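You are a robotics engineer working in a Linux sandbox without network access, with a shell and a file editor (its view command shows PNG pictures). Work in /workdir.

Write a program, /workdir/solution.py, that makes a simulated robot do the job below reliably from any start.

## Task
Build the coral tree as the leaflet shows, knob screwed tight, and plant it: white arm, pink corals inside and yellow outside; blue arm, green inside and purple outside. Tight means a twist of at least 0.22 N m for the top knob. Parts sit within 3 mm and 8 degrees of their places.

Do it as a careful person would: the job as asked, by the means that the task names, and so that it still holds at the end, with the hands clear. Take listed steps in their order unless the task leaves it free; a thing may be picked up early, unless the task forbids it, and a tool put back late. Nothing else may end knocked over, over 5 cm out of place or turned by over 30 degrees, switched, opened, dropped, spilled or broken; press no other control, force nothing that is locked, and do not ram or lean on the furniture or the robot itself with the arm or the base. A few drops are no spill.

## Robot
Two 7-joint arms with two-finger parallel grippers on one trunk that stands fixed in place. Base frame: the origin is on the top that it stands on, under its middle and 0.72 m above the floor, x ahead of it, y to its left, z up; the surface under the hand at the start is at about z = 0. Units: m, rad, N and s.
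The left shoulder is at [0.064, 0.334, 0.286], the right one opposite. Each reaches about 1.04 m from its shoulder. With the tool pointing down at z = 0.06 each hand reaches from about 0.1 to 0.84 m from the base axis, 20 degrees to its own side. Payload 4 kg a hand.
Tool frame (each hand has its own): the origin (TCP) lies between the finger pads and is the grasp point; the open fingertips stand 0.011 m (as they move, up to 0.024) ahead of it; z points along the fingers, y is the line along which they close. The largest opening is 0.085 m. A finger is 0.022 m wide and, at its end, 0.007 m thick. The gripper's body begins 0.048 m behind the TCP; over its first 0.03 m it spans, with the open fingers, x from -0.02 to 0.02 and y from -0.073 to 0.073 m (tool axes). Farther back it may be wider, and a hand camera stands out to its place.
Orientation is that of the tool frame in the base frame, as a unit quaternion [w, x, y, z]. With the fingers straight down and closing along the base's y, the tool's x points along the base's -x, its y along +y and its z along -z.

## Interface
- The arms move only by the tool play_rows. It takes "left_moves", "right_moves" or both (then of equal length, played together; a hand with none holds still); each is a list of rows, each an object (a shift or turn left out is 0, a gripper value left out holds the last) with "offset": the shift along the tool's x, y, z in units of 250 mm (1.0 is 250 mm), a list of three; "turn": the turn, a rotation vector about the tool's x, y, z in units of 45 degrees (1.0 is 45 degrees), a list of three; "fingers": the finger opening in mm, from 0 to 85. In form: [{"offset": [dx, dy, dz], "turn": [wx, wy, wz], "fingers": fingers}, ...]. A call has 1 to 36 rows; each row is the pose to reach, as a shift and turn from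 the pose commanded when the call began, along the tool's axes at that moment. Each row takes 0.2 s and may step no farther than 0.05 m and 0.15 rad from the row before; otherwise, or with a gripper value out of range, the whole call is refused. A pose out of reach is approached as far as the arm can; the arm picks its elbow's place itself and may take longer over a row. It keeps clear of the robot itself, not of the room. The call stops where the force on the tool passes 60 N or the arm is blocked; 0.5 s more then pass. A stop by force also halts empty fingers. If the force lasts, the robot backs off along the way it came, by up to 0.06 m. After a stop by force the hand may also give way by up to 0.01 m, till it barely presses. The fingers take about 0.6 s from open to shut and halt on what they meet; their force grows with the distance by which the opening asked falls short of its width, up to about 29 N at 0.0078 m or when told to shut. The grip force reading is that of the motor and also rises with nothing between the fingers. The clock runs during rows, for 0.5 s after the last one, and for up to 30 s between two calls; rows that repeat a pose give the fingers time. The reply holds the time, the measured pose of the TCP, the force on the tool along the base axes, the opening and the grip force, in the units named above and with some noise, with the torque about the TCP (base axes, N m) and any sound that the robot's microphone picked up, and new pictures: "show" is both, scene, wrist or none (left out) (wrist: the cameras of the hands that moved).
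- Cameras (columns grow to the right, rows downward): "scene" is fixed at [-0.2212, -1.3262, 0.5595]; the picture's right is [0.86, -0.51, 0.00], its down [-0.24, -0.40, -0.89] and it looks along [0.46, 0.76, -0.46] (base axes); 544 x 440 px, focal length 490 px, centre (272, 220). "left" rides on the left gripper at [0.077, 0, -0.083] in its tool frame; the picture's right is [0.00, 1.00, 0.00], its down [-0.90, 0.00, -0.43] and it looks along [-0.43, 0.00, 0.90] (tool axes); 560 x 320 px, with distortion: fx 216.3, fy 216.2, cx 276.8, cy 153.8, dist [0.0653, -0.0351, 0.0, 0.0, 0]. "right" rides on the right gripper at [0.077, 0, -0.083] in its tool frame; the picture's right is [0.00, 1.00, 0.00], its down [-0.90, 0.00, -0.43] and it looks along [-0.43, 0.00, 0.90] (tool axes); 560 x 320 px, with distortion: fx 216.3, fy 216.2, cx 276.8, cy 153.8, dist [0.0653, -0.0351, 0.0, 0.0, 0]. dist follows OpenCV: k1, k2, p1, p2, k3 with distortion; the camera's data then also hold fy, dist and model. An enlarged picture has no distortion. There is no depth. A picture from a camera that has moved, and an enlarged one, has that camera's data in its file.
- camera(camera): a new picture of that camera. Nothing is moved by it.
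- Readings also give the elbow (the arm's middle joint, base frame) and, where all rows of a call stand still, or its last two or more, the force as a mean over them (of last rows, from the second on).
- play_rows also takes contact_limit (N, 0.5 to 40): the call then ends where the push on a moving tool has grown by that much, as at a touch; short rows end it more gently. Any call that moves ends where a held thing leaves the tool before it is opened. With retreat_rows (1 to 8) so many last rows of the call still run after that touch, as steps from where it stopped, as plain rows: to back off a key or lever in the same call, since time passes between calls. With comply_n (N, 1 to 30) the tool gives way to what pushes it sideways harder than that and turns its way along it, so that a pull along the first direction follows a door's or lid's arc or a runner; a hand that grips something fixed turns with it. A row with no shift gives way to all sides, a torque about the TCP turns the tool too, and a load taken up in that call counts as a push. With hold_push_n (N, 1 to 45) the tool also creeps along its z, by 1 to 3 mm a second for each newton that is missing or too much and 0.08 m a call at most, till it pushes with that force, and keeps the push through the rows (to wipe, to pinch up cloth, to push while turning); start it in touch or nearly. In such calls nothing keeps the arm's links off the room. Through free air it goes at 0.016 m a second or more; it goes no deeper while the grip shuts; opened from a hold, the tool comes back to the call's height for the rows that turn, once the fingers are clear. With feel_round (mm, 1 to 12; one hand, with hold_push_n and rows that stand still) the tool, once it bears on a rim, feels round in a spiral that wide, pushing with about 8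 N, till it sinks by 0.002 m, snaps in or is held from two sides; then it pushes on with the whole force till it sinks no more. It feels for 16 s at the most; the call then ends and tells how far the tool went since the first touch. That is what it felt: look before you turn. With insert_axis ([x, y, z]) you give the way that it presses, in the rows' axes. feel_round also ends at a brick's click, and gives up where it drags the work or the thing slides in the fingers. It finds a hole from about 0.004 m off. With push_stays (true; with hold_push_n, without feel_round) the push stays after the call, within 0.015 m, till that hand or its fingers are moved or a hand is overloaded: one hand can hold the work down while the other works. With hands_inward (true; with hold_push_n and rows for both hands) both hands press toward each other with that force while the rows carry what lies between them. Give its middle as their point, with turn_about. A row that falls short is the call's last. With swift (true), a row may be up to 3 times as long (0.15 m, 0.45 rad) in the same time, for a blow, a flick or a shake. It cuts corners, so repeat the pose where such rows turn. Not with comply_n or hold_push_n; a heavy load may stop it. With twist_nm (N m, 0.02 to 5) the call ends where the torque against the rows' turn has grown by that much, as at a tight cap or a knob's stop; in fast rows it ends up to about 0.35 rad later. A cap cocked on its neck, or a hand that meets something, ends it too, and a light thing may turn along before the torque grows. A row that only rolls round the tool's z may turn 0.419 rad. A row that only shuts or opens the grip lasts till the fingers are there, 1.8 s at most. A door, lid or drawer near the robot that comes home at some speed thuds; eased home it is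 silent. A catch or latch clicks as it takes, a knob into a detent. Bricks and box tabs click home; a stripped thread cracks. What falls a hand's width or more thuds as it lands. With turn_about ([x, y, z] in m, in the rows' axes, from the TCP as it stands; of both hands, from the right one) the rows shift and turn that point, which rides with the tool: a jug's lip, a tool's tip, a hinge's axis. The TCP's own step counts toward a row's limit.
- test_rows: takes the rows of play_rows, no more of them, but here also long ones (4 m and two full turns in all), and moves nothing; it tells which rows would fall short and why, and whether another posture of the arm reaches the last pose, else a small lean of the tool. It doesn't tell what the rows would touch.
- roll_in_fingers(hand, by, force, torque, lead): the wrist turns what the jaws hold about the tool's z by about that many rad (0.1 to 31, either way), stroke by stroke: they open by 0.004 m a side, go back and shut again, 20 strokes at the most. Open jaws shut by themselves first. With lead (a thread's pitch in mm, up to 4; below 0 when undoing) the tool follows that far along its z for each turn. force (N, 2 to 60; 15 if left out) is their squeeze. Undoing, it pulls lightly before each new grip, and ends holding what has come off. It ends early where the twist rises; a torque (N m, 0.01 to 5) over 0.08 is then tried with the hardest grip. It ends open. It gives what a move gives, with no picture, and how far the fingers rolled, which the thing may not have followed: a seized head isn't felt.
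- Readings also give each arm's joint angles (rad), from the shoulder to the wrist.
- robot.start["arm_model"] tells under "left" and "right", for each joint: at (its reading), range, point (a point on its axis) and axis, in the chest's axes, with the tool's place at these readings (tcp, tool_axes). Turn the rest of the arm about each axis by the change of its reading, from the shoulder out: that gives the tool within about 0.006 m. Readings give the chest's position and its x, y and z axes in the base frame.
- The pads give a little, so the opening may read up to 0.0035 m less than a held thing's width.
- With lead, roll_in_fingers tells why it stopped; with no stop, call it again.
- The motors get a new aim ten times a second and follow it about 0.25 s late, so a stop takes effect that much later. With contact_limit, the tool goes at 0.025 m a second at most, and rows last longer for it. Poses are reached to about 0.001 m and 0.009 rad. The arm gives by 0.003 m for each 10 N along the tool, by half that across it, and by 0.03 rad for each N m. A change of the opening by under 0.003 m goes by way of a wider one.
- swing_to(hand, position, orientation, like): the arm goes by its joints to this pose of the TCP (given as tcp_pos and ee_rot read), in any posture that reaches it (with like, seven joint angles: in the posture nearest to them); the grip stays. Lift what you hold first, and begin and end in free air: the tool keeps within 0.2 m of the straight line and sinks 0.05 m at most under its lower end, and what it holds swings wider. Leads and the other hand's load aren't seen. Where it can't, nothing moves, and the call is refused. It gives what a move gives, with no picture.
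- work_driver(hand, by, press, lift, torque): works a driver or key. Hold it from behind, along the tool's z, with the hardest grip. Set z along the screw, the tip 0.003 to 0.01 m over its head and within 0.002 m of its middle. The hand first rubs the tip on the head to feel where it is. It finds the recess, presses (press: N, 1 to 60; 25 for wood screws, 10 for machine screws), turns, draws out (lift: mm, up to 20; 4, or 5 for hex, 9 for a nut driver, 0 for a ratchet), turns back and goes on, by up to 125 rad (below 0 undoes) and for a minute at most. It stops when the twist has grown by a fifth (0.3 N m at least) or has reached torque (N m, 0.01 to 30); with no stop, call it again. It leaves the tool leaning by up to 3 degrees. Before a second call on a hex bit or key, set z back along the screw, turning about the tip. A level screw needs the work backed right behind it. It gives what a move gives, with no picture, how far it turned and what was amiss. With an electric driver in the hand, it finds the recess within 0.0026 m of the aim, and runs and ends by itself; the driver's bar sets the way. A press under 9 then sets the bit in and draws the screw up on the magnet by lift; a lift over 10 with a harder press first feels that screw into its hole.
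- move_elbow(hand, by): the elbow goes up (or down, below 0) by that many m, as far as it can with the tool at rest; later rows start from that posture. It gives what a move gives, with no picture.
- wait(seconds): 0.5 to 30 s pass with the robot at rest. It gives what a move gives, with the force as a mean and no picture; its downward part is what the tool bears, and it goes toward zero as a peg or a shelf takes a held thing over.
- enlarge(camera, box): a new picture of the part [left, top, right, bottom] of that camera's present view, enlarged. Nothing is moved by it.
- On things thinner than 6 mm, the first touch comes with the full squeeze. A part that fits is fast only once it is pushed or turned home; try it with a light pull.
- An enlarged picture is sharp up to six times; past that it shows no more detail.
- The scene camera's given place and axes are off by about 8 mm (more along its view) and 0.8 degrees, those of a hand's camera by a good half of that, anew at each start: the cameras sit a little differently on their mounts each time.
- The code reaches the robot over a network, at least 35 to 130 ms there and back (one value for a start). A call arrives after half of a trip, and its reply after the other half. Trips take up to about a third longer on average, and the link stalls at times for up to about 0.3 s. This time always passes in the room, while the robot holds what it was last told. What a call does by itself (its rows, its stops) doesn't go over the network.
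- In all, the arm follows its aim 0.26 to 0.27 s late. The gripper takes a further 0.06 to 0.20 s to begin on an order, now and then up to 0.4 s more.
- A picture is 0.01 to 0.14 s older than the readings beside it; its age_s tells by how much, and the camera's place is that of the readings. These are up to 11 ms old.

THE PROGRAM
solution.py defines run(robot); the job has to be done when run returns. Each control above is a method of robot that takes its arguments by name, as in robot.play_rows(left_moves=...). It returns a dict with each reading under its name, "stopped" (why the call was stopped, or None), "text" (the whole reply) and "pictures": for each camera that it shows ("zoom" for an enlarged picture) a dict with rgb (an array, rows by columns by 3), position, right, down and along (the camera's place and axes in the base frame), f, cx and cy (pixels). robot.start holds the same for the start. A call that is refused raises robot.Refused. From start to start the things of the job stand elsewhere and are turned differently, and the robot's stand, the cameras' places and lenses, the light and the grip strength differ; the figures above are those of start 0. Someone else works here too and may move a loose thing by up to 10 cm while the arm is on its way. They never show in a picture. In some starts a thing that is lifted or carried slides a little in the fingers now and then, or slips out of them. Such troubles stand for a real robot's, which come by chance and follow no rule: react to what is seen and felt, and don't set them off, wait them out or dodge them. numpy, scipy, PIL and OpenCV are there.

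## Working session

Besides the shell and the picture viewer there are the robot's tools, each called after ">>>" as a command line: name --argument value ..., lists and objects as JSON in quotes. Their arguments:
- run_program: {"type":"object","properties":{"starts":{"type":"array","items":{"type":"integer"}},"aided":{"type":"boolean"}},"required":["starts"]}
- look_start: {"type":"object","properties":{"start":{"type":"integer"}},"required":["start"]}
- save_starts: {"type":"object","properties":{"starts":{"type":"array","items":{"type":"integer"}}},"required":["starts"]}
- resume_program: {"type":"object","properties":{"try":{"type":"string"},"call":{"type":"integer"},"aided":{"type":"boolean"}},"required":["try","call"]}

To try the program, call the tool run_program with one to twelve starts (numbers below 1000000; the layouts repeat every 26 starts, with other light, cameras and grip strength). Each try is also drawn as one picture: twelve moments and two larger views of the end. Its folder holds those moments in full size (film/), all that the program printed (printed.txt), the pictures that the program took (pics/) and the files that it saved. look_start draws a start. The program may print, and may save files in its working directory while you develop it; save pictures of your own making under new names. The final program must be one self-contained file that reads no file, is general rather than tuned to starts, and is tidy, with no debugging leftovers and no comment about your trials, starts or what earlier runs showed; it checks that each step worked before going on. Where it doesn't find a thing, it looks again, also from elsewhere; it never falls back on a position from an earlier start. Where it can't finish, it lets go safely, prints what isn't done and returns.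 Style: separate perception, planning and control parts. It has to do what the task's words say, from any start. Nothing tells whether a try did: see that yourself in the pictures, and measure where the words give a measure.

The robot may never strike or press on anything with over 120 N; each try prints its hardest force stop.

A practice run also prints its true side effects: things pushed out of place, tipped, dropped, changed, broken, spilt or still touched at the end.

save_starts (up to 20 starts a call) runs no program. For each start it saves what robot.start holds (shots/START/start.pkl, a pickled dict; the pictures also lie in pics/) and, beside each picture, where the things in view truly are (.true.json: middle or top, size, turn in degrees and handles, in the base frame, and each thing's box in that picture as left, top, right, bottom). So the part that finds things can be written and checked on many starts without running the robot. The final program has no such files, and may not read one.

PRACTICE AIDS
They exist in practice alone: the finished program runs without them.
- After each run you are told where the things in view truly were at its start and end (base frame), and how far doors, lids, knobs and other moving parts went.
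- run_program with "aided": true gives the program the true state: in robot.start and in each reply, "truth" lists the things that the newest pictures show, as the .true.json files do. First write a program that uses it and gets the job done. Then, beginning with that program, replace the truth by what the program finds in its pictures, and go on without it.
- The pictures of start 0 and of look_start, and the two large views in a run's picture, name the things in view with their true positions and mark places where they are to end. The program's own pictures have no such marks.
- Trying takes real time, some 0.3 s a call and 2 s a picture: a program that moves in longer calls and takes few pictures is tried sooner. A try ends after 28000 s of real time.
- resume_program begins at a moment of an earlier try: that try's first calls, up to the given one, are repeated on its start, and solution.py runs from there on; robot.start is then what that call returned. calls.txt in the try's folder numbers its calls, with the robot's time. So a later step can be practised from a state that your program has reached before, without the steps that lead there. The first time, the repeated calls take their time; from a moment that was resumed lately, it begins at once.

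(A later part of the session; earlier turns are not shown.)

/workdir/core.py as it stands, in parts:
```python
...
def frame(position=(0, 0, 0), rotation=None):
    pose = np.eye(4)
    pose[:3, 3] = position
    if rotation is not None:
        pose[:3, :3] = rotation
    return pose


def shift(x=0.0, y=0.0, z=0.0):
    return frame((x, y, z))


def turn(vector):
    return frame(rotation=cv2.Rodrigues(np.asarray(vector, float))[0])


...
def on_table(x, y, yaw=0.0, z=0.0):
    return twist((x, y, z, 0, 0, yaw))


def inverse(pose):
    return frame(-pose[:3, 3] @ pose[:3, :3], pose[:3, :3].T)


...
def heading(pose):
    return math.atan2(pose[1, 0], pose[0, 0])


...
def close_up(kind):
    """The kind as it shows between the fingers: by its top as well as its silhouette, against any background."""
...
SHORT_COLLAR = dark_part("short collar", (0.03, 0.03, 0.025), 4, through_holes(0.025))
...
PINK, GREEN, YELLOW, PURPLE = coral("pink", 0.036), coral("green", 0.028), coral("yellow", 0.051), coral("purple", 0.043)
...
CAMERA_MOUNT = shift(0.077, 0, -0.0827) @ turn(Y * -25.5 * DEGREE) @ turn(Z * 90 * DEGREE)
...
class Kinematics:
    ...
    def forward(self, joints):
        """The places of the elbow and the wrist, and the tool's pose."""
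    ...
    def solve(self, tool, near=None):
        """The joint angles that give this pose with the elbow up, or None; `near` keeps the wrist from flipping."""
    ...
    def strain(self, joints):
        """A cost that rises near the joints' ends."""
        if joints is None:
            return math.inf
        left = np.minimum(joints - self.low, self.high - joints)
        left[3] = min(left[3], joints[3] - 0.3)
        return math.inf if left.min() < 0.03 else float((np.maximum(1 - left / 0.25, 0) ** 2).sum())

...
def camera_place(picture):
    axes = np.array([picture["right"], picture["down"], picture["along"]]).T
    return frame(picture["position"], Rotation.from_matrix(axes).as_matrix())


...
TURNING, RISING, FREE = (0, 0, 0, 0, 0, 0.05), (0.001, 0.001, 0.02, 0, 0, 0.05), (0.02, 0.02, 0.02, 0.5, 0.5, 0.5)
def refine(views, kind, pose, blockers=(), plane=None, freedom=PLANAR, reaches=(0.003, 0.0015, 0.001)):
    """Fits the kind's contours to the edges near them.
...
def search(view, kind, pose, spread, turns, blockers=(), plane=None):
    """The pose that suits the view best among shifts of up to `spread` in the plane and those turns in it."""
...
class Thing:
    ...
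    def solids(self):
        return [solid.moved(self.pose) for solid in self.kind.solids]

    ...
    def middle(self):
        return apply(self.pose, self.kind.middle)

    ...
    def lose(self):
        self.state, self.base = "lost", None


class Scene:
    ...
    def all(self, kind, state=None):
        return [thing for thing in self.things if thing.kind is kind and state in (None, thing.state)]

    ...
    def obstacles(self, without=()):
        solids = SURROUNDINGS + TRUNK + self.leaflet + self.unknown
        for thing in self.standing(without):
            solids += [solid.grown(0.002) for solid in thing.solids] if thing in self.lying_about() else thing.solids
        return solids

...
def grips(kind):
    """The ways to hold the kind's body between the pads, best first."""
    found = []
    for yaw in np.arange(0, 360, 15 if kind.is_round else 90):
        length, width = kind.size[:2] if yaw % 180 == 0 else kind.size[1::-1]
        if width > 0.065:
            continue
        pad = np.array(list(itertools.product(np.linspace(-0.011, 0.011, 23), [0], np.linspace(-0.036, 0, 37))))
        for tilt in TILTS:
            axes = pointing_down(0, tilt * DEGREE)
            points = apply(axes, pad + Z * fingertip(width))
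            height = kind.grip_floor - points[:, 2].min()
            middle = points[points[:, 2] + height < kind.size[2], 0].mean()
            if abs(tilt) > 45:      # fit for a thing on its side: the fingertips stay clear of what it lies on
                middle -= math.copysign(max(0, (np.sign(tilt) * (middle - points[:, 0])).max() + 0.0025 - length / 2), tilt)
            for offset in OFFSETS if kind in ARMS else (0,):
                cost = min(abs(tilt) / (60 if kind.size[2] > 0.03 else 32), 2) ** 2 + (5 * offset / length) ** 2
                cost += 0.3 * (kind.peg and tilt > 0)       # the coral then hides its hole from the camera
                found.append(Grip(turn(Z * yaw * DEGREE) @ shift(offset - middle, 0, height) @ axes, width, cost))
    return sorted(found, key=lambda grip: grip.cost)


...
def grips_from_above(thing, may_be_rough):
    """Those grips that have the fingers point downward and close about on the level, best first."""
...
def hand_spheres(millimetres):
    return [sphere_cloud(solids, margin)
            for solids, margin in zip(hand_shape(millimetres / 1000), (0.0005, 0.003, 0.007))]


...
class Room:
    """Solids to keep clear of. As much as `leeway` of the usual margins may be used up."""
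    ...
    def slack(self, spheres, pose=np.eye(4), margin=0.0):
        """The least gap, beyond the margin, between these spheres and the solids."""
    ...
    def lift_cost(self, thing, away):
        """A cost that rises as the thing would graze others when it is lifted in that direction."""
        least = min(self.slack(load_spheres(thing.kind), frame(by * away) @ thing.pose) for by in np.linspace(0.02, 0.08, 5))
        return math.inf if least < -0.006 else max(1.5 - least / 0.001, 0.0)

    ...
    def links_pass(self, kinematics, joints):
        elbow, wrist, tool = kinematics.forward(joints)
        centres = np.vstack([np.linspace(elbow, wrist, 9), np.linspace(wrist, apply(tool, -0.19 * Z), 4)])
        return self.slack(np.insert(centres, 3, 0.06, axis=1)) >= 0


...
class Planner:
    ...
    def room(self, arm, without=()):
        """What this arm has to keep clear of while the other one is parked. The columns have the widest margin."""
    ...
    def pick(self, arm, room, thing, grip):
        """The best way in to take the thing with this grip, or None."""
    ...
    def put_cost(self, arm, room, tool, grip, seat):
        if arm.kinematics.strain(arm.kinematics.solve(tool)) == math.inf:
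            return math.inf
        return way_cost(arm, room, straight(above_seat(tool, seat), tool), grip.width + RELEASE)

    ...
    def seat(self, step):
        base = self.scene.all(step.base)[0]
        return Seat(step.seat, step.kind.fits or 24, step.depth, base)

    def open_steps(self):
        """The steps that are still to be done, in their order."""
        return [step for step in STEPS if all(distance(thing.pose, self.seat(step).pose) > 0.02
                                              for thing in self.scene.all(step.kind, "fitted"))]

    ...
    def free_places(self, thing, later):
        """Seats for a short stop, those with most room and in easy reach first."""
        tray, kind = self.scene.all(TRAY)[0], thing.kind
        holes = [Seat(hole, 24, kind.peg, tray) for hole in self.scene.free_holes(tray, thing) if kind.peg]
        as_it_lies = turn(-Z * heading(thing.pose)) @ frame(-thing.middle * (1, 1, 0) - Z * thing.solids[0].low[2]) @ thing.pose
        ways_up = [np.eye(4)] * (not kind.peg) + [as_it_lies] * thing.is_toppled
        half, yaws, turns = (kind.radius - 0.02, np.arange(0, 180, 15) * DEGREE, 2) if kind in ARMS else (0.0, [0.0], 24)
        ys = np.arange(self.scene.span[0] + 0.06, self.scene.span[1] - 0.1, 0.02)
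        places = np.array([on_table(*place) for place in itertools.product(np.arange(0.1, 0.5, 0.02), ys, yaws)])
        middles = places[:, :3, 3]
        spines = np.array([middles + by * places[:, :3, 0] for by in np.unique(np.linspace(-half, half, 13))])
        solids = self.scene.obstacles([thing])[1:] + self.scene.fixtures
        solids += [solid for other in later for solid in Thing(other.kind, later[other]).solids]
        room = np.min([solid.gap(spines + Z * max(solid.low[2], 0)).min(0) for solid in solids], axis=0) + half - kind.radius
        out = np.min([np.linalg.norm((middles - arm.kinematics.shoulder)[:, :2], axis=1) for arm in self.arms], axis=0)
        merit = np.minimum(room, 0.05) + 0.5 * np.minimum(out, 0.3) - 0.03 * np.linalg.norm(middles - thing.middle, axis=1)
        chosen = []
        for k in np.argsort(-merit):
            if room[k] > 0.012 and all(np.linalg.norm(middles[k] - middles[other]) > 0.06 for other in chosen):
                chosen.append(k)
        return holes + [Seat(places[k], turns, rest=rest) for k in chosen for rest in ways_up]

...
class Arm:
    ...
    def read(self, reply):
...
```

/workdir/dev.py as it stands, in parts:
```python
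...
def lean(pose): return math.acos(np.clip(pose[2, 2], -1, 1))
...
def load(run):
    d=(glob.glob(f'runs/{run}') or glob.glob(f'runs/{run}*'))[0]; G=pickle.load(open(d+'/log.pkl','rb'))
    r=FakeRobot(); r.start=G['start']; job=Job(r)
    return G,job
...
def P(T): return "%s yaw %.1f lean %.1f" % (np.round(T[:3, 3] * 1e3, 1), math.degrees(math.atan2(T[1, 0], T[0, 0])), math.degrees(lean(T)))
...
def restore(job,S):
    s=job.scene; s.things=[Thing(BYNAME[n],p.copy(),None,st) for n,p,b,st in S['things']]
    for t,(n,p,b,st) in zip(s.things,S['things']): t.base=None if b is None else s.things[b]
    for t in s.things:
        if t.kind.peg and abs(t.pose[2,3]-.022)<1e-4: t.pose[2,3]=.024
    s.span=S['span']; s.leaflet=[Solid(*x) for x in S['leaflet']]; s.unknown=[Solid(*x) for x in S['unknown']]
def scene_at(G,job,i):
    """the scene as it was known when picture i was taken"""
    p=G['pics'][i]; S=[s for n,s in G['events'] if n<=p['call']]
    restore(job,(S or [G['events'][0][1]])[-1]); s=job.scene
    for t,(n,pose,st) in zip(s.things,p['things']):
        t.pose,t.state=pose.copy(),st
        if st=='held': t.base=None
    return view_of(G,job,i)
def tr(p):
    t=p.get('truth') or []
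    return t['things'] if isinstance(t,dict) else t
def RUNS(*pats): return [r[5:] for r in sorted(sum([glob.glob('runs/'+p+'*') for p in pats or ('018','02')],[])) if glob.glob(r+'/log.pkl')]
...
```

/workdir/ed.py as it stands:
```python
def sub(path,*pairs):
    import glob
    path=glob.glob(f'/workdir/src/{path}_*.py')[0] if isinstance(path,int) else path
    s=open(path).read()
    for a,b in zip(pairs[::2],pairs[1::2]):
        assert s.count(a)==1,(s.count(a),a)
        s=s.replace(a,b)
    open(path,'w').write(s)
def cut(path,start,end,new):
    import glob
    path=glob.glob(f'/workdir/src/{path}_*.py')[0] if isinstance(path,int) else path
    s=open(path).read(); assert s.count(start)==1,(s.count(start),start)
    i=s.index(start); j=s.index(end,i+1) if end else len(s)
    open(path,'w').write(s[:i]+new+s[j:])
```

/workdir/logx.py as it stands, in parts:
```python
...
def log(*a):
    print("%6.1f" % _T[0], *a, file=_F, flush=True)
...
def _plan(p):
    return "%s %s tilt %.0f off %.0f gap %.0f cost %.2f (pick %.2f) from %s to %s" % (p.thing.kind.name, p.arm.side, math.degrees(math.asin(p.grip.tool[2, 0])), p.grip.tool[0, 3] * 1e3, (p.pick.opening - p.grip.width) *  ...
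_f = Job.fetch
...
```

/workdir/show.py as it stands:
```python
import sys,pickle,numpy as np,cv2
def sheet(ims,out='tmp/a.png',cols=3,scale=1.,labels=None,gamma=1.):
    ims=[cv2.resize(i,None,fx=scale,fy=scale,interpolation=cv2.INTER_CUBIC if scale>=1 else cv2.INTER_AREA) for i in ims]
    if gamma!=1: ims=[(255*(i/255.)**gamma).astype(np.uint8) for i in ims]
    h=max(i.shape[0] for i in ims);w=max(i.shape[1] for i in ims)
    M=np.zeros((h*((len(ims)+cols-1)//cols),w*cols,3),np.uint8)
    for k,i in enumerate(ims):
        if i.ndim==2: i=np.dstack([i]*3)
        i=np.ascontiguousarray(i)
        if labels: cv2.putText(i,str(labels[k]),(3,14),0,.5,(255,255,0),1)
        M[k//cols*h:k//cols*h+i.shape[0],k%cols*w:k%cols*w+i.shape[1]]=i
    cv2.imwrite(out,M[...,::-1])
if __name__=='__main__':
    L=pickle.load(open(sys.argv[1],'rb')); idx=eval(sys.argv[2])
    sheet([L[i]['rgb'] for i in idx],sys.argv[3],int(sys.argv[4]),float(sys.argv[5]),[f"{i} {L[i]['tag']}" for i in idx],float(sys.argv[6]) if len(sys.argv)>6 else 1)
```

View /workdir/tmp/a.png

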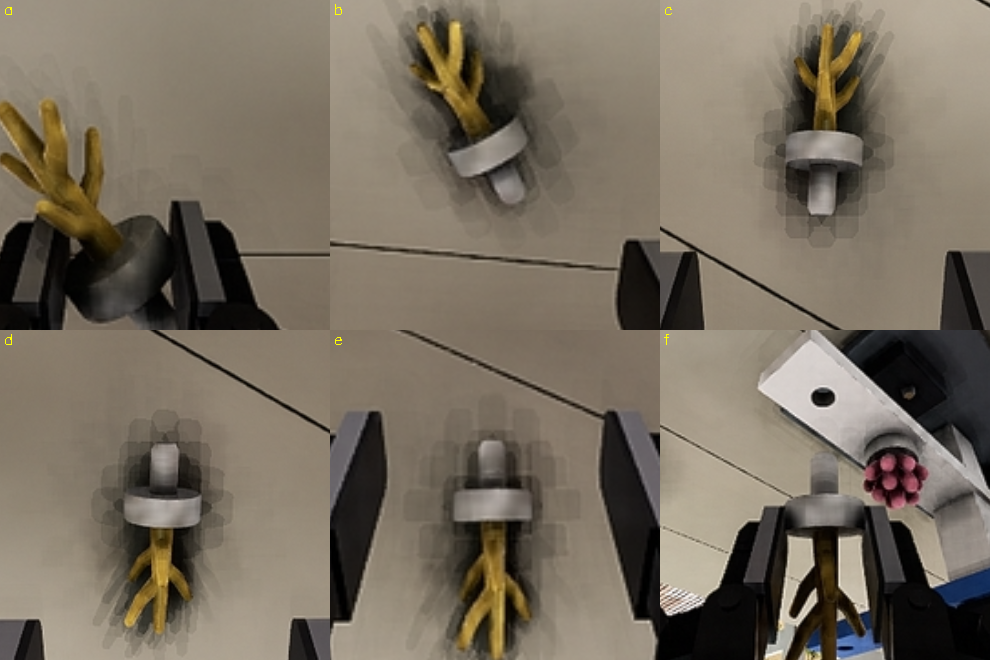

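```bash
cd /workdir && cat > t63.py <<'E'
from dev import *
import re
for run in RUNS('02','03'):
    txt=open(f'runs/{run}/log.txt').read()
    if not re.search(r'LOST \w+ coral',txt): continue
    G=pickle.load(open(f'runs/{run}/log.pkl','rb'))
    if not any(tr(p) for p in G['pics']): continue
    done=set()
    for i,p in enumerate(G['pics']):
        if not p['tag'].endswith('/fetch'): continue
        T=camera_place(p)@inverse(CAMERA_MOUNT)
        for n,pose,st in p['things']:
            if 'coral' in n and st=='loose' and lean(pose)>.2 and np.linalg.norm((pose-T)[:2,3])<.1:
                c=[x for x in tr(p) if x['name']==n and np.linalg.norm(x['centre'][:2]-pose[:2,3])<.04]
                if c and (n,tuple(c[0]['centre'])) not in done:
                    done.add((n,tuple(c[0]['centre'])))
                    print(run,i,n[:6],P(pose),'true',np.array(c[0]['centre'])*1e3,{k:v for k,v in c[0].items() if k in('size','tilt','up')})
E
python t63.py | cut -c1-170 | head -50
```

```text
024_start0 71 pink c [ 281.4 -148.8   36.2] yaw 46.2 lean 91.5 true [ 274. -157.   38.] {'size': [0.028, 0.028, 0.054], 'tilt': 90}
024_start0 73 pink c [ 281.4 -148.8   36.2] yaw 46.2 lean 91.5 true [ 275. -157.   38.] {'size': [0.028, 0.028, 0.054], 'tilt': 90}
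025_start0 0 pink c [ 281.4 -148.8   36.2] yaw 46.2 lean 91.5 true [ 304. -158.   33.] {'size': [0.028, 0.028, 0.054], 'tilt': 0}
025_start0 34 pink c [284.  -67.9  14.1] yaw 39.4 lean 91.1 true [276. -74.  14.] {'size': [0.028, 0.028, 0.054], 'tilt': 94}
025_start0 42 pink c [ 281.8 -746.    14.1] yaw 11.7 lean 91.0 true [ 271. -748.   14.] {'size': [0.028, 0.028, 0.054], 'tilt': 90}
025_start0 58 green  [153.5 -97.3  14. ] yaw 107.9 lean 90.3 true [ 155. -103.   14.] {'size': [0.028, 0.028, 0.046], 'tilt': 94}
025_start0 62 green  [  86.6 -792.6   14.2] yaw -178.3 lean 91.6 true [  93. -792.   14.] {'size': [0.028, 0.028, 0.046], 'tilt': 97}
025_start0 76 green  [  96.4 -848.8   14.2] yaw -163.5 lean 91.5 true [ 102. -848.   15.] {'size': [0.028, 0.028, 0.046], 'tilt': 97}
028_start1 59 pink c [ 162.4 -263.5   14. ] yaw 37.9 lean 90.0 true [ 172. -257.   14.] {'size': [0.028, 0.028, 0.054], 'tilt': 93}
028_start1 82 yellow [ 378.8 -106.3   14.1] yaw -144.1 lean 91.0 true [390. -90.  14.] {'size': [0.028, 0.029, 0.069], 'tilt': 90}
028_start1 98 purple [ 432.6 -165.    36.1] yaw -38.3 lean 91.2 true [ 423. -156.   37.] {'size': [0.031, 0.028, 0.061], 'tilt': 91}
028_start10 80 purple [428.  158.   38.3] yaw -14.9 lean 109.4 true [414. 162.  36.] {'size': [0.031, 0.028, 0.061], 'tilt': 107}
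028_start10 82 purple [428.  158.   38.3] yaw -14.9 lean 109.4 true [415. 162.  36.] {'size': [0.031, 0.028, 0.061], 'tilt': 107}
028_start17 89 purple [ 386.7 -127.8   36.2] yaw -39.9 lean 91.4 true [ 376. -118.   37.] {'size': [0.031, 0.028, 0.061], 'tilt': 92}
028_start2 102 yellow [ 275.6 -206.2   31.9] yaw -15.6 lean 54.0 true [ 289. -210.   44.] {'size': [0.028, 0.029, 0.069], 'tilt': 53}
037_start13 67 pink c [ 152.9 -153.7   40.8] yaw 71.7 lean 123.5 true [ 150. -162.   43.] {'size': [0.028, 0.028, 0.054], 'tilt': 122}
037_start13 71 yellow [ 136.  -213.1   35.6] yaw -149.3 lean 61.9 true [ 124. -221.   44.] {'size': [0.028, 0.029, 0.069], 'tilt': 62}
037_start13 80 pink c [ 110.2 -174.4   38.2] yaw 131.9 lean 92.2 true [ 117. -180.   38.] {'size': [0.028, 0.028, 0.054], 'tilt': 94}
037_start13 80 pink c [ 152.9 -153.7   40.8] yaw 71.7 lean 123.5 true [ 150. -161.   43.] {'size': [0.028, 0.028, 0.054], 'tilt': 122}
037_start13 85 pink c [ 484.1 -189.2   14.2] yaw 10.7 lean 92.7 true [ 476. -192.   14.] {'size': [0.028, 0.028, 0.054], 'tilt': 94}
037_start13 87 pink c [ 152.9 -153.7   40.8] yaw 71.7 lean 123.5 true [ 165. -155.   38.] {'size': [0.028, 0.028, 0.054], 'tilt': 90}
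037_start13 92 pink c [ 491.8 -209.1   13.9] yaw 169.9 lean 88.9 true [ 483. -207.   14.] {'size': [0.028, 0.028, 0.054], 'tilt': 90}
037_start13 96 yellow [ 360.3 -220.6   14.1] yaw 59.9 lean 91.1 true [ 352. -236.   13.] {'size': [0.028, 0.029, 0.069], 'tilt': 91}
037_start2 85 pink c [  86.  -120.2   14. ] yaw -158.4 lean 90.5 true [  94. -116.   14.] {'size': [0.028, 0.028, 0.054], 'tilt': 92}
037_start2 97 yellow [ 526.1 -187.8   14.9] yaw 88.7 lean 99.8 true [ 525. -204.   12.] {'size': [0.028, 0.029, 0.069], 'tilt': 102}
037_start2 102 yellow [ 359.9 -780.9   15. ] yaw 46.9 lean 101.0 true [ 349. -793.   12.] {'size': [0.028, 0.029, 0.069], 'tilt': 102}
037_start2 107 yellow [ 360.9 -781.3   14.9] yaw 48.3 lean 100.9 true [ 350. -793.   12.] {'size': [0.028, 0.029, 0.069], 'tilt': 102}
037_start2 112 yellow [ 364.1 -794.5   14.9] yaw 34.6 lean 100.5 true [ 350. -803.   12.] {'size': [0.028, 0.029, 0.069], 'tilt': 101}
037_start2 117 yellow [ 360.7 -800.5   14.8] yaw 36.4 lean 99.2 true [ 347. -809.   12.] {'size': [0.028, 0.029, 0.069], 'tilt': 102}
037_start2 122 yellow [ 364.  -813.    13.1] yaw -153.7 lean 79.1 true [ 350. -820.   12.] {'size': [0.028, 0.029, 0.069], 'tilt': 102}
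037_start2 149 yellow [ 269.9 -384.8   14.5] yaw -167.7 lean 96.1 true [ 286. -383.   14.] {'size': [0.028, 0.029, 0.069], 'tilt': 93}
037_start2 149 green  [ 313.5 -313.6   14.4] yaw -50.8 lean 94.3 true [ 310. -310.   14.] {'size': [0.028, 0.028, 0.046], 'tilt': 97}
037_start2 178 green  [266.7 -81.9  14. ] yaw 29.7 lean 90.3 true [263. -84.  14.] {'size': [0.028, 0.028, 0.046], 'tilt': 95}
```

```bash
cd /workdir && cat > t64.py <<'E'
from dev import *
run='037_start2'; G,job=load(run); F=[l for l in open(f'runs/{run}/log.txt') if 'FETCH' in l]
k=next(i for i,l in enumerate(F) if l.startswith('1561.8')); restore(job,G['events'][k][1]); s,pl=job.scene,job.planner
t=s.all(YELLOW,'loose')[0]; arm=job.arms[0]; room=pl.room(arm,[t]); seat=pl.seat(pl.open_steps()[0]); print(P(t.pose),P(seat.pose))
for g in grips_from_above(t,False):
    T=t.pose@g.tool; p=pl.pick(arm,room,t,g)
    print('tilt %.0f'%math.degrees(math.asin(g.tool[2,0])),P(T),[round(room.slack(x,T)*1e3,1) for x in hand_spheres(50)+hand_spheres(28)[:1]],'strain',arm.kinematics.strain(arm.kinematics.solve(T)),p and p.cost,'put',min(pl.put_cost(arm,room,seat.pose@w@g.tool,g,seat) for w in seat.ways))
run='037_start6'; G,job=load(run); restore(job,G['events'][-1][1]); s,pl=job.scene,job.planner; s.all(SHORT_COLLAR)[0].lose(); arm=job.arms[0]
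arm.joints=np.array([-0.07,0.91,-0.07,1.53,-0.15,1.48,-0.21]); T=arm.kinematics.forward(arm.joints)[2]; print(P(T))
for i,x in enumerate(s.obstacles()):
    v=[round(Room([x],0).slack(y,T)*1e3,1) for y in hand_spheres(42)]
    if min(v)<5: print(i,x.low,x.high,v)
print(pl.room(arm).links_pass(arm.kinematics,arm.joints))
E
python t64.py; grep -n "no clear way" -B8 -A5 runs/037_start13/log.txt | sed -e 's/  */ /g' | cut -c1-170
```

```text
[ 359.9 -780.9   15. ] yaw 46.9 lean 101.0 [ 293. -391.   74.] yaw 89.1 lean 0.0
tilt -30 [ 340.6 -801.8   15.1] yaw 47.5 lean 109.0 [np.float64(-2.6), np.float64(-1.0), np.float64(-16.5), np.float64(-3.6)] strain 0.40065438206385423 None put 0.0
tilt 30 [ 340.6 -801.8   15.1] yaw -132.5 lean 109.0 [np.float64(-2.6), np.float64(-1.0), np.float64(-58.6), np.float64(-3.6)] strain 0.39979571140300385 None put 0.0
tilt -38 [ 340.7 -801.6   17. ] yaw 47.4 lean 117.0 [np.float64(-2.8), np.float64(3.9), np.float64(-0.9), np.float64(-4.1)] strain 7.769197189446032e-05 None put 0.0
tilt 38 [ 340.7 -801.6   17. ] yaw -132.6 lean 117.0 [np.float64(-2.8), np.float64(3.9), np.float64(-43.2), np.float64(-4.1)] strain 6.501251272077363e-05 None put 0.018627152654017997
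tilt -48 [ 340.9 -801.5   23.3] yaw 47.4 lean 127.0 [np.float64(1.4), np.float64(14.1), 15.0, np.float64(-0.3)] strain 0.0 None put 0.0
tilt 48 [ 340.9 -801.5   23.3] yaw -132.6 lean 127.0 [np.float64(1.4), np.float64(14.1), np.float64(-15.2), np.float64(-0.3)] strain 0.0 None put 0.18156233520211645
tilt -53 [ 341.5 -800.8   24.1] yaw 47.4 lean 132.0 [np.float64(1.3), 15.0, 15.0, np.float64(-0.6)] strain 0.0 None put 0.00011466182277105458
tilt -90 [ 349.8 -791.9   24.6] yaw 47.3 lean 169.0 [np.float64(1.4), 15.0, 15.0, np.float64(-1.4)] strain 0.0 None put inf
tilt 62 [ 342.9 -799.3   25. ] yaw -132.6 lean 141.0 [np.float64(1.3), 15.0, 15.0, np.float64(-0.9)] strain 0.0 None put 0.4946212254765677
tilt 70 [ 344.5 -797.6   25.4] yaw -132.7 lean 149.0 [np.float64(1.3), 15.0, 15.0, np.float64(-1.1)] strain 0.0 None put 0.7248263131914362
tilt 90 [ 349.8 -791.9   24.6] yaw -132.7 lean 169.0 [np.float64(1.4), 15.0, 15.0, np.float64(-1.4)] strain 0.0 None put inf
[ 382.  -281.8   89.1] yaw -16.5 lean 134.1
5 [ 0.48 -0.36 -0.07] [0.77 0.1  0.3 ] [15.0, 15.0, np.float64(-19.4)]
False
806-1703.7 play 7 {'contact_limit': 8} #676 l [ 297.8 -379. 117.2] yaw 163.7 lean 90.0 err [-0.1 -0.4 -0. ] F [ 0. 0.7 -0.2] M [ 0.02 -0.02 -0.02] op 27.0 q [ 0.82 1.36 -
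807-1705.1 play 4 {'contact_limit': 8} #677 l [ 298. -379.1 98.3] yaw 129.7 lean 90.0 err [ 0.1 -0.5 -0.9] F [ 0.5 -1. 0.7] M [-0.02 -0.01 0.02] op 27.0 q [ 0.82 1.4 -0.0
808-1706.8 play 6 {'contact_limit': 8} #678 l [ 297.7 -378.5 87.5] yaw 163.6 lean 90.0 err [-0.2 0.1 -0. ] F [ 0. -0.2 -1. ] M [-0.01 -0.02 0. ] op 27.0 q [ 0.83 1.42 -0.
809-1707.8 play 1 #679 l [ 297.7 -378.5 87.6] yaw 163.6 lean 90.0 err [-0.2 0.1 0.1] F [-0.9 -1. -0.3] M [ 0.02 0.01 -0.01] op 39.3 q [ 0.83 1.42 -0.03 1.12 1.33 -1.38 -0
810-1709.2 play 4 #680 l [ 298.2 -378.3 107.1] yaw 179.9 lean 90.1 err [ 0.3 0.3 -0.4] F [0.2 0. 0.4] M [0.01 0.05 0. ] op 39.3 q [ 0.83 1.38 -0.03 1.15 1.34 -1.38 -0.58]
811-1710.6 play 4 #681 l [ 298.3 -377.7 167.6] yaw -157.3 lean 90.1 err [0.4 0.9 0.1] F [0.3 0.4 0.1] M [ 0.04 -0.01 -0.02] op 39.3 q [ 0.82 1.26 -0.04 1.22 1.35 -1.36 -0
812-1710.6 FETCH green coral right tilt -12 off 3 gap 11 cost 2.77 (pick 0.94) from [ 196. -190.8 24. ] yaw 17.7 lean 0.0 to [ 230.3 -518.6 136. ] yaw -150.3 lean 0.0
813-1712.7 play 1 #682 r [ 178.6 -583.9 450.1] yaw -64.9 lean 179.7 err [ 0.1 -0.3 0.1] F [ 0.6 -0.2 -0.8] M [ 0. -0.01 0.01] op 50.2 q [-1.04 -0.07 0.09 1.47 0. 1.74 0. 
814:1712.7 !! fetch Mishap('there is no clear way for the arm')
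815-1716.9 swing #683 l [ 297.3 -429.1 272.4] yaw -87.1 lean 115.6 err [ 0.2 0.2 -0.1] F [ 0.1 -1. -0.3] M [-0.02 0.04 -0.01] op 39.3 q [ 1.16 0.72 -0.03 1.52 0.83 -0.3 -
816-1720.7 swing #684 l [ 143.5 -141.7 287. ] yaw -59.9 lean 154.9 err [-0.8 0.4 0.4] F [-0.5 0. -0.8] M [ 0.02 -0.01 0.03] op 39.3 q [ 1.5 0.18 -0.02 1.82 0.29 0.77 -0.6
817-1722.3 play 5 #685 l [ 143.7 -142.7 167.7] yaw -59.9 lean 154.9 err [-0.6 -0.6 1.1] F [ 0.4 -0.6 0.2] M [-0.02 0.01 0.02] op 39.3 q [ 1.57 0.36 0.06 2.04 0.47 0.4 -0.
818-1723.4 pic 98 eview/inspect/glance/look_at bias [-0.17 0.97 -0.11 1.1 0.36 -0.7 ]
819-1734.1 swing #688 l [ 191.7 -189.9 166.5] yaw 150.2 lean 154.9 err [-0.2 -0.2 -0. ] F [-0.7 0.3 0.5] M [ 0.02 -0.03 -0.03] op 39.3 q [ 1.14 0.92 -0.07 0.95 -0.21 1.61
```

```bash
cd /workdir && python - <<'E'
from ed import *
sub(5,'''                middle -= math.copysign(max(0, (np.sign(tilt) * (middle - points[:, 0])).max() + 0.0025 - length / 2), tilt)
''','''                beyond = (np.sign(tilt) * (middle - points[:, 0])).max() - length / 2
                middle -= math.copysign(max(0, beyond + (0.004 if kind.peg else 0.0025)), tilt)
''',
'''        as_it_lies = turn(-Z * heading(thing.pose)) @ frame(-thing.middle * (1, 1, 0) - Z * thing.solids[0].low[2]) @ thing.pose
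''','''        as_it_lies = inverse(on_table(*thing.middle[:2], heading(thing.pose), max(thing.solids[0].low[2], 0))) @ thing.pose
''')
E
python build.py logx.py
for r in runs/02[679]_* runs/03[012]_*; do grep -h "DROP" -A1 $r/log.txt | grep -v "^--" | paste - - | sed -e 's/  */ /g' -e 's/ yaw.*Mishap/ /' -e "s|^|$r|" -e 's/has slipped.*//'; done
cat > t65.py <<'E'
from dev import *
run='037_start2'; G,job=load(run); v=scene_at(G,job,len(G['pics'])-1); s,pl=job.scene,job.planner
t=s.all(YELLOW)[0] if s.all(YELLOW)[0].state!='fitted' else s.all(YELLOW)[1]; t.state='loose'; print(P(t.pose))
for x in s.things:
    if x.state=='held': x.lose()
for lw in (0,.003):
  pl.leeway=lw
  for arm in job.arms:
    room=pl.room(arm,[t]); R=[]
    for g in grips_from_above(t,True):
        T=t.pose@g.tool; sl=[round(float(room.slack(x,T))*1e3,1) for x in hand_spheres(round(min(g.width+.008,.085)*1e3))]
        st=arm.kinematics.strain(arm.kinematics.solve(T))
        if st<9e9: R.append((min(sl),sl,P(T),round(g.width*1e3),round(st,1),g))
    for r in sorted(R,key=lambda r:-r[0])[:4]: print(lw,arm.side,*r[1:5],pl.pick(arm,room,t,r[5]) is not None,room.lift_cost(t,Z),room.lift_cost(t,-(t.pose@r[5].tool)[:3,2]))
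E
python t65.py; sed -n '/^2559/,$p' runs/037_start2/log.txt | grep -E "FETCH|LOST|!!" | cut -c1-170
```

```text
runs/027_start111 370.6 DROP #153 r [ 210.6 -898. 107.5] ('the white arm 
runs/027_start111 489.3 DROP #212 r [ 335.5 -808.2 46.7] ('the blue arm 
runs/027_start112 397.9 DROP #161 r [231.9 185.6 110.8] ('the top knob 
runs/027_start120 581.8 DROP #254 r [ 335.7 -566.2 222. ] ('the number tag 
runs/029_start218 265.1 DROP #119 l [ 203.1 -246. 122.4] ('the long collar 
runs/029_start218 547.2 DROP #272 r [ 421.6 -308. 154.3] ('the number tag 
runs/029_start220 128.0 DROP #42 r [ 427.9 -311.7 42.6] ('the ballast weight 
runs/029_start220 190.9 DROP #68 r [ 200.8 -319.3 46.8] ('the ballast weight 
runs/029_start228 141.9 DROP #67 r [321.7 31.7 84.7] ('the ballast weight 
runs/030_start231 319.9 DROP #159 r [ 101.7 -639.2 126.1] ('the long collar 
runs/032_start260 235.5 DROP #94 r [ 472.4 -236.5 124.1] ('the ballast weight 
runs/032_start260 503.9 DROP #222 r [ 311. -745.8 176.9] ('the blue arm 
runs/032_start273 471.5 DROP #231 r [ 292.7 -529.9 244.7] ('the short collar 
runs/032_start2731321.5 DROP #512 l [ 290.5 -363.1 193.3] ('the yellow coral 
[641.3 332.2  14. ] yaw -20.1 lean 90.5
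0 right [-14.0, 3.5, 7.5] [614.  339.6  24.4] yaw 9.9 lean 120.0 51 0.0 False inf inf
0 right [-17.7, -5.3, -12.6] [618.3 340.3  27.5] yaw 9.9 lean 135.0 51 0.4 False inf inf
0 right [-17.7, -5.3, 7.1] [618.3 340.3  27.5] yaw -170.1 lean 135.0 51 0.4 False inf inf
0 right [-20.5, -9.7, 6.2] [613.1 335.3  24.4] yaw 24.9 lean 120.0 62 0.0 False inf inf
0 left [-14.0, 3.5, 7.5] [614.  339.6  24.4] yaw 9.9 lean 120.0 51 0.0 False inf inf
0 left [-14.2, -2.9, -6.3] [615.4 341.   24.4] yaw -5.1 lean 120.0 40 0.0 False inf inf
0 left [-17.5, -9.4, -12.8] [615.6 341.7  21.2] yaw -20.3 lean 127.5 28 0.0 False inf inf
0 left [-17.5, -2.7, -13.1] [619.8 340.6  27.5] yaw -5.1 lean 135.0 40 0.0 False inf inf
0.003 right [-11.0, 6.5, 10.5] [614.  339.6  24.4] yaw 9.9 lean 120.0 51 0.0 False inf inf
0.003 right [-14.7, -2.3, -9.6] [618.3 340.3  27.5] yaw 9.9 lean 135.0 51 0.4 False inf inf
0.003 right [-14.7, -2.3, 10.1] [618.3 340.3  27.5] yaw -170.1 lean 135.0 51 0.4 False inf inf
0.003 right [-17.5, -6.7, 9.2] [613.1 335.3  24.4] yaw 24.9 lean 120.0 62 0.0 False inf inf
0.003 left [-11.0, 6.5, 10.5] [614.  339.6  24.4] yaw 9.9 lean 120.0 51 0.0 False inf inf
0.003 left [-11.2, 0.1, -3.3] [615.4 341.   24.4] yaw -5.1 lean 120.0 40 0.0 False inf inf
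0.003 left [-14.5, -6.4, -9.8] [615.6 341.7  21.2] yaw -20.3 lean 127.5 28 0.0 False inf inf
0.003 left [-14.5, 0.3, -10.1] [619.8 340.6  27.5] yaw -5.1 lean 135.0 40 0.0 False inf inf
2559.8 FETCH purple coral right tilt -12 off -3 gap 11 cost 0.58 (pick 0.00) from [ 370.2 -226.3   24. ] yaw 170.7 lean 0.0 to [ 181.3 -519.3  136. ] yaw 104.5 lean 0.0
2592.3 !! FORCED purple coral
2593.6 LOST purple coral
2594.9 !! play Mishap('the purple coral has slipped out of the fingers')
2626.9 FETCH purple coral right tilt -0 off 0 gap 11 cost 0.47 (pick 0.00) from [ 370.2 -226.3   24. ] yaw 170.7 lean 0.0 to [ 181.3 -519.3  136. ] yaw 89.5 lean 0.0
2666.7 FETCH purple coral right tilt -0 off 0 gap 11 cost 0.64 (pick 0.21) from [ 272.7 -153.5   24. ] yaw 170.7 lean 0.0 to [ 401.  -521.3  136. ] yaw 89.5 lean 0.0
2703.9 !! build Mishap('the yellow coral did not reach its place in many attempts')
```

```bash
cd /workdir && python t64.py | head -12 | sed 's/np.float64//g' | cut -c1-150; (python mock.py $(seq 0 12) > tmp/m1.txt 2>&1 &); (python mock.py $(seq 13 25) > tmp/m2.txt 2>&1 &); sed -n 1,60p src/1_geometry.py; grep -n -i -E "start [0-9]|trial|earlier run|debug|TODO|truth|open\(|practice" core.py; awk 'length>130' core.py | wc -l; awk 'length>120' core.py | wc -l; grep -n "print(" core.py; grep -n "  # " core.py | cut -c1-170 | sed 's/.*  # /# /' | head -50
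```

```text
[ 359.9 -780.9   15. ] yaw 46.9 lean 101.0 [ 293. -391.   74.] yaw 89.1 lean 0.0
tilt -30 [ 340.6 -801.8   15.1] yaw 47.5 lean 109.0 [(-2.6), (-1.0), (-16.5), (-3.6)] strain 0.40065438206385423 None put 0.0
tilt 30 [ 340.6 -801.8   15.1] yaw -132.5 lean 109.0 [(-2.6), (-1.0), (-58.6), (-3.6)] strain 0.39979571140300385 None put 0.0
tilt -38 [ 340.7 -801.6   17. ] yaw 47.4 lean 117.0 [(-2.8), (3.9), (-0.9), (-4.1)] strain 7.769197189446032e-05 None put 0.0
tilt 38 [ 340.7 -801.6   17. ] yaw -132.6 lean 117.0 [(-2.8), (3.9), (-43.2), (-4.1)] strain 6.501251272077363e-05 None put 0.018627152654017997
tilt -48 [ 340.7 -801.7   24.8] yaw 47.4 lean 127.0 [(2.9), 15.0, 15.0, (1.2)] strain 0.0 0.005384289139025505 put 0.0
tilt 48 [ 340.7 -801.7   24.8] yaw -132.6 lean 127.0 [(2.9), 15.0, (-13.7), (1.2)] strain 0.0 None put 0.17895375163116636
tilt -53 [ 341.3 -801.    25.5] yaw 47.4 lean 132.0 [(2.8), 15.0, 15.0, (0.9)] strain 0.0 0.0 put 0.00011466182277105458
tilt -90 [ 349.6 -792.1   26. ] yaw 47.3 lean 169.0 [(2.9), 15.0, 15.0, (0.1)] strain 0.0 0.0 put inf
tilt 62 [ 342.7 -799.5   26.5] yaw -132.6 lean 141.0 [(2.8), 15.0, 15.0, (0.6)] strain 0.0 0.0 put 0.4593818107723741
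tilt 70 [ 344.3 -797.8   26.9] yaw -132.7 lean 149.0 [(2.8), 15.0, 15.0, (0.3)] strain 0.0 0.0 put 0.7023403856151818
tilt 90 [ 349.6 -792.1   26. ] yaw -132.7 lean 169.0 [(2.9), 15.0, 15.0, (0.1)] strain 0.0 0.0 put inf
"""Builds the coral tree as its leaflet shows, screws the knob tight and plants the corals.

The file has six parts: geometry, the kit, perception, planning, control and the job itself.
Poses are 4 x 4 matrices in the base frame unless said otherwise; units are m, rad, N and N m.
"""
import itertools
import math
from contextlib import contextmanager, suppress
from dataclasses import dataclass, field, replace
from functools import lru_cache

import cv2
import numpy as np
from scipy.optimize import least_squares, linear_sum_assignment
from scipy.spatial.transform import Rotation

# ======================================================================================
# Geometry
# ======================================================================================

X, Y, Z = np.eye(3)
DEGREE = np.pi / 180
LEVEL = 6 * DEGREE      # a smaller slope counts as none


def frame(position=(0, 0, 0), rotation=None):
    pose = np.eye(4)
    pose[:3, 3] = position
    if rotation is not None:
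        pose[:3, :3] = rotation
    return pose


def shift(x=0.0, y=0.0, z=0.0):
    return frame((x, y, z))


def turn(vector):
    return frame(rotation=cv2.Rodrigues(np.asarray(vector, float))[0])


def twist(six):
    """The pose given by a shift and a rotation vector."""
    return frame(six[:3]) @ turn(six[3:])


def on_table(x, y, yaw=0.0, z=0.0):
    return twist((x, y, z, 0, 0, yaw))


def inverse(pose):
    return frame(-pose[:3, 3] @ pose[:3, :3], pose[:3, :3].T)


def apply(pose, points):
    return np.asarray(points) @ pose[:3, :3].T + pose[:3, 3]


def rotation_vector(pose):
    return Rotation.from_matrix(pose[:3, :3]).as_rotvec()
2
31
2323:                print(f"Trying again, as {mishap}.")
2348:        print("Not done: " + ", ".join(left) + "." if left else "The coral tree is built, tight and planted.")
2356:        print(f"Giving up, as {reason}.")
# a smaller slope counts as none
# names, parted by spaces
# set for a flat shape, which is seen from this side only
# of the body, which is what the fingers hold
# in how many turns about z it fits its seat; 0 for any
# solids besides the body
# length of the peg under the body
# body
# cable socket
# hand camera
# its stalk
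# housing on the wrist
# coupling
# low where a dark thing meets its own shadow
# the walls of its hole are as light as its top, so no rim shows above them
# the share of the contours in sight that lies on edges
# the middle of a large thing may be hidden
# outliers count for less
# what stands on parts of the table that have not been looked at may be this tall
# table, and beyond it
# what it sits on, if not on the table
# or "held", "lost" or "fitted"
# the stretch of y in which the table is known to hold nothing but the kit
# more clearance than this counts for nothing
# the fingers open by this much to let go
# a plan that costs less than this is taken without a look at roundabout ones
# of a grip from the middle of a long part
# in the frame of the thing
# then the thing's turn in the fingers is not known well
# in the frame of the base, if there is one
# the thing's pose in the frame of the seat
# with that of the transfers that have to follow
# fit for a thing on its side: the fingertips stay clear of what it lies on
# the coral then hides its hole from the camera
# the turn of its square hole shows well only when it lies flat
# transfers that went wrong; grips like theirs are shunned
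# raised for a transfer that cannot be made with the usual margins
# speeds where a touch is possible, and where it is likely
# a load may have slid down by this much in the fingers
# of a view that is to show heights, or what lies under the tree
# what fell may cover others
# a small shift is mostly noise
# tips it off its edge
```

```bash
cd /workdir && awk 'length>128{print FILENAME": "FNR": "$0}' src/*; while pgrep -f mock.py >/dev/null; do sleep 5; done; cat tmp/m1.txt tmp/m2.txt | cut -c1-150 | tail -60
```

```text
src/3_perception.py: 417:     fits = [refine(views, whole, pose, blockers, None, FREE, (0.008, 0.004, 0.002, 0.001)) for pose in [*guesses, *starts] if views]
src/4_scene.py: 144:         fits = [refine(views, close_up(kind), shift(z=height) @ seat, blockers, None, RISING) for height in np.arange(0, most, 0.005)]
0 cpu 29 sim 580 bal:r t-12 o0 g11 c1.8 | bal*RELAY:r t-30 o6 g7 c8.5 | bal:l t-22 o0 g11 c4.2 | lon:r t-48 o-12 g11 c2.3 | whi:r t-22 o50 g11 c1.4 | 
1 cpu 11 sim 512 bal:r t-12 o0 g11 c0.6 | bal*RELAY:r t-22 o4 g11 c5.4 | bal:l t30 o-0 g11 c3.7 | lon:r t-48 o-12 g11 c2.6 | whi:r t-22 o-50 g11 c1.6 
2 cpu 21 sim 507 bal:r t-12 o0 g11 c1.8 | bal*RELAY:r t-30 o-6 g11 c6.0 | bal:r t-0 o-0 g11 c2.5 | lon:r t-48 o12 g11 c1.4 | whi:r t-22 o-50 g11 c1.5 
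3 cpu 8 sim 522 bal:l t-12 o-0 g11 c2.9 | bal:r t-22 o0 g11 c2.0 | lon:r t-48 o12 g11 c1.3 | whi:r t-22 o50 g11 c1.4 | lon:l t48 o0 g11 c2.9 | blu:r t
4 cpu 18 sim 527 bal:r t-0 o-0 g11 c2.7 | bal*RELAY:r t22 o-4 g11 c2.5 | bal:r t-12 o-0 g11 c0.5 | lon:r t-48 o12 g11 c1.5 | sho*RELAY:r t-12 o-0 g11 
5 cpu 29 sim 520 bal:r t-12 o0 g11 c1.7 | bal:l t-22 o0 g11 c3.9 | lon:r t-48 o-12 g11 c2.5 | whi:r t-22 o-50 g11 c1.4 | lon:r t-48 o-12 g11 c1.2 | bl
6 cpu 12 sim 528 bal:l t-12 o-0 g11 c3.0 | bal*RELAY:l t-22 o4 g11 c2.6 | bal:l t-12 o-0 g11 c0.5 | lon:l t-48 o12 g11 c1.6 | whi:r t-12 o68 g11 c3.0 
7 cpu 16 sim 543 bal:r t-12 o0 g11 c1.9 | bal*RELAY:r t-30 o-6 g11 c7.2 | bal:l t30 o-0 g11 c4.4 | lon:r t-48 o-12 g11 c2.4 | lon*RELAY:r t-12 o-0 g11
8 cpu 37 sim 671 bal:r t-0 o0 g11 c1.7 | bal:r t-12 o0 g11 c1.1 | lon*RELAY:r t12 o2 g11 c2.4 | lon:r t-48 o12 g11 c1.4 | sho*RELAY:r t-12 o-0 g11 c2.
9 cpu 29 sim 571 bal:r t-12 o0 g11 c1.0 | bal*RELAY:r t-22 o-4 g11 c3.8 | bal:r t-0 o-0 g11 c2.1 | lon:r t-48 o-12 g11 c1.5 | whi:r t-22 o50 g11 c1.4 
10 cpu 8 sim 506 bal:r t-12 o-0 g11 c1.0 | bal:l t-22 o-0 g11 c3.1 | lon:l t62 o0 g11 c1.7 | whi:r t-22 o35 g11 c2.4 | lon:r t-48 o-0 g11 c2.6 | blu:r
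11 cpu 23 sim 591 bal:l t-22 o-0 g11 c3.0 | bal*RELAY:l t-0 o-0 g11 c1.6 | bal:l t-12 o-0 g11 c0.5 | lon*RELAY:l t-12 o2 g11 c2.4 | lon:l t-48 o0 g11 
12 cpu 19 sim 569 bal*RELAY:r t-0 o0 g11 c2.7 | bal:r t-12 o0 g11 c0.7 | bal*RELAY:r t-22 o4 g11 c5.3 | bal:l t-22 o-0 g11 c3.1 | lon:r t-48 o-12 g11 
13 cpu 31 sim 603 bal:r t-12 o-0 g11 c0.8 | bal*RELAY:r t-30 o-6 g11 c6.5 | bal:l t-22 o-0 g11 c3.2 | lon:r t-48 o0 g11 c3.1 | whi:r t-22 o-50 g11 c1.
14 cpu 22 sim 524 bal:r t-12 o0 g11 c1.1 | bal:l t-22 o-0 g11 c3.3 | lon:l t62 o14 g11 c1.6 | sho*RELAY:l t12 o0 g11 c2.4 | whi:r t-22 o-35 g11 c2.4 |
15 cpu 15 sim 506 bal:r t-12 o-0 g11 c1.0 | top*RELAY:r t-22 o3 g11 c3.9 | bal:l t-22 o0 g11 c3.1 | lon:r t-48 o-12 g11 c2.6 | whi:r t-22 o50 g11 c1.6
16 cpu 70 sim 566 bal:r t-12 o-0 g11 c0.6 | bal*RELAY:r t-30 o-6 g11 c9.3 | bal*RELAY:r t-30 o-6 g11 c5.7 | bal:l t-22 o0 g11 c4.1 | lon:r t-48 o12 g1
17 cpu 10 sim 480 bal:r t-22 o-0 g11 c1.5 | bal:l t30 o-0 g11 c5.1 | lon:r t-48 o-12 g11 c2.4 | whi:r t-22 o-35 g11 c1.6 | lon:r t-48 o-0 g11 c1.2 | b
18 cpu 21 sim 554 bal:r t-30 o0 g11 c1.8 | bal*RELAY:r t-45 o15 g7 c11.7 | bal:r t-0 o-0 g11 c2.0 | lon:r t-48 o-12 g11 c1.6 | whi:r t-22 o-50 g11 c1.
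19 cpu 30 sim 514 bal:r t-12 o0 g11 c1.1 | bal:r t-12 o-0 g11 c0.8 | lon:r t-48 o12 g11 c1.8 | top*RELAY:r t-0 o-0 g11 c1.3 | whi:r t-22 o50 g11 c1.4 
20 cpu 10 sim 487 bal:r t-12 o-0 g11 c1.0 | bal*RELAY:r t-12 o-2 g11 c1.5 | bal:r t-12 o-0 g11 c0.4 | lon:r t-48 o12 g11 c1.5 | whi:r t-22 o35 g11 c1.
21 cpu 25 sim 553 bal:r t-0 o0 g11 c2.7 | bal*RELAY:r t-30 o6 g11 c3.5 | bal:r t-12 o0 g11 c0.4 | lon:r t-48 o-12 g11 c3.2 | lon*RELAY:r t-38 o5 g11 c
22 cpu 26 sim 570 bal:r t-12 o-0 g11 c1.2 | bal*RELAY:r t-30 o-6 g11 c5.5 | bal:l t-22 o-0 g11 c3.4 | lon:r t-48 o-0 g11 c2.2 | top*RELAY:r t-22 o3 g1
23 cpu 31 sim 607 bal:r t-12 o-0 g11 c1.2 | bal*RELAY:r t-30 o6 g11 c5.3 | bal:l t-22 o0 g11 c3.1 | lon:r t-48 o-0 g11 c2.3 | whi:r t-22 o50 g11 c1.5 
24 cpu 32 sim 516 bal:r t-12 o-0 g11 c2.3 | bal*RELAY:r t-30 o-6 g11 c6.1 | bal:l t30 o-0 g11 c3.5 | lon:r t-48 o-12 g11 c2.3 | whi:r t-22 o50 g11 c1.
25 cpu 31 sim 539 bal:r t-30 o0 g11 c2.7 | bal*RELAY:r t-30 o-6 g11 c6.2 | bal:l t-22 o0 g11 c3.3 | lon:r t-48 o-0 g11 c2.2 | whi:r t-22 o50 g11 c1.5 
```

```bash
cd /workdir && cat tmp/m1.txt tmp/m2.txt | awk '{print $1, substr($0,length($0)-60)}' | cut -c1-80 | head -30; grep -c -i -E "not done|giving|again" tmp/m1.txt tmp/m2.txt
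python - <<'E'
from ed import *
sub(3,'''    fits = [refine(views, whole, pose, blockers, None, FREE, (0.008, 0.004, 0.002, 0.001)) for pose in [*guesses, *starts] if views]
''','''    fits = [refine(views, whole, pose, blockers, None, FREE, (0.008, 0.004, 0.002, 0.001))
            for pose in [*guesses, *starts] if views]
''')
sub(4,'''        fits = [refine(views, close_up(kind), shift(z=height) @ seat, blockers, None, RISING) for height in np.arange(0, most, 0.005)]
''','''        fits = [refine(views, close_up(kind), shift(z=height) @ seat, blockers, None, RISING)
                for height in np.arange(0, most, 0.005)]
''')
E
python build.py logx.py; rm -rf tmp/src_038; cp -r src tmp/src_038
```

```text
0 2 g11 c1.4 | pur:r t-0 o-0 g11 c0.4 | pur:r t-12 o-3 g11 c0.7
1 0 o0 g11 c1.0 | pur:r t-0 o0 g11 c0.5 | pur:r t-0 o0 g11 c0.4
2 3 g11 c1.2 | pur:r t-0 o-0 g11 c0.5 | pur:r t-12 o-1 g11 c0.6
3 0 o0 g11 c0.5 | pur:r t-0 o0 g11 c0.5 | pur:r t-0 o0 g11 c0.5
4 0 o0 g11 c0.5 | pur:r t-0 o0 g11 c0.4 | pur:r t-0 o0 g11 c0.4
5 -0 g11 c0.5 | pur:r t-0 o-0 g11 c0.3 | pur:r t-0 o-0 g11 c0.6
6 -0 g11 c0.7 | pur:r t-0 o-0 g11 c0.4 | pur:r t-0 o-0 g11 c0.5
7  o3 g11 c1.3 | pur:r t-0 o0 g11 c0.4 | pur:r t-12 o3 g11 c0.7
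8 o4 g11 c1.4 | pur:r t-0 o0 g11 c0.6 | pur:r t-12 o-1 g11 c0.7
9 o4 g11 c2.7 | pur:r t-12 o3 g11 c0.6 | pur:r t-12 o2 g11 c1.0
10 0 o0 g11 c0.5 | pur:r t-0 o0 g11 c0.6 | pur:r t-0 o0 g11 c0.5
11 o3 g11 c1.5 | pur:l t-0 o-0 g11 c0.4 | pur:l t-12 o1 g11 c0.7
12 -0 g11 c0.5 | pur:r t-0 o-0 g11 c0.6 | pur:r t-0 o-0 g11 c0.4
13 -4 g11 c2.2 | pur:r t-12 o3 g11 c0.7 | pur:r t-22 o4 g11 c1.1
14 0 o0 g11 c0.5 | pur:r t-0 o0 g11 c0.4 | pur:r t-0 o0 g11 c0.5
15 0 g11 c0.6 | pur:r t-0 o-0 g11 c0.3 | pur:r t-12 o-1 g11 c0.8
16  o3 g11 c1.5 | pur:r t-0 o0 g11 c0.4 | pur:r t-12 o3 g11 c0.8
17  o3 g11 c1.2 | pur:r t-0 o0 g11 c0.4 | pur:r t-0 o-0 g11 c0.7
18 o4 g11 c2.8 | pur:r t-12 o3 g11 c0.6 | pur:r t-22 o4 g11 c1.0
19 -0 g11 c0.5 | pur:r t-0 o-0 g11 c0.4 | pur:r t-0 o-0 g11 c0.5
20 -0 g11 c0.5 | pur:r t-0 o-0 g11 c0.5 | pur:r t-0 o-0 g11 c0.4
21 -0 g11 c0.6 | pur:r t-0 o-0 g11 c0.5 | pur:r t-0 o-0 g11 c0.6
22  o3 g11 c1.3 | pur:r t-0 o0 g11 c0.4 | pur:r t-12 o3 g11 c0.7
23 -3 g11 c2.2 | pur:r t-12 o3 g11 c0.7 | pur:r t-12 o2 g11 c0.9
24 -0 g11 c0.6 | pur:r t-0 o-0 g11 c0.3 | pur:r t-0 o-0 g11 c0.6
25 o0 g11 c0.5 | pur:r t-0 o-0 g11 c0.5 | pur:r t-0 o-0 g11 c0.4
tmp/m1.txt:0
tmp/m2.txt:0
```

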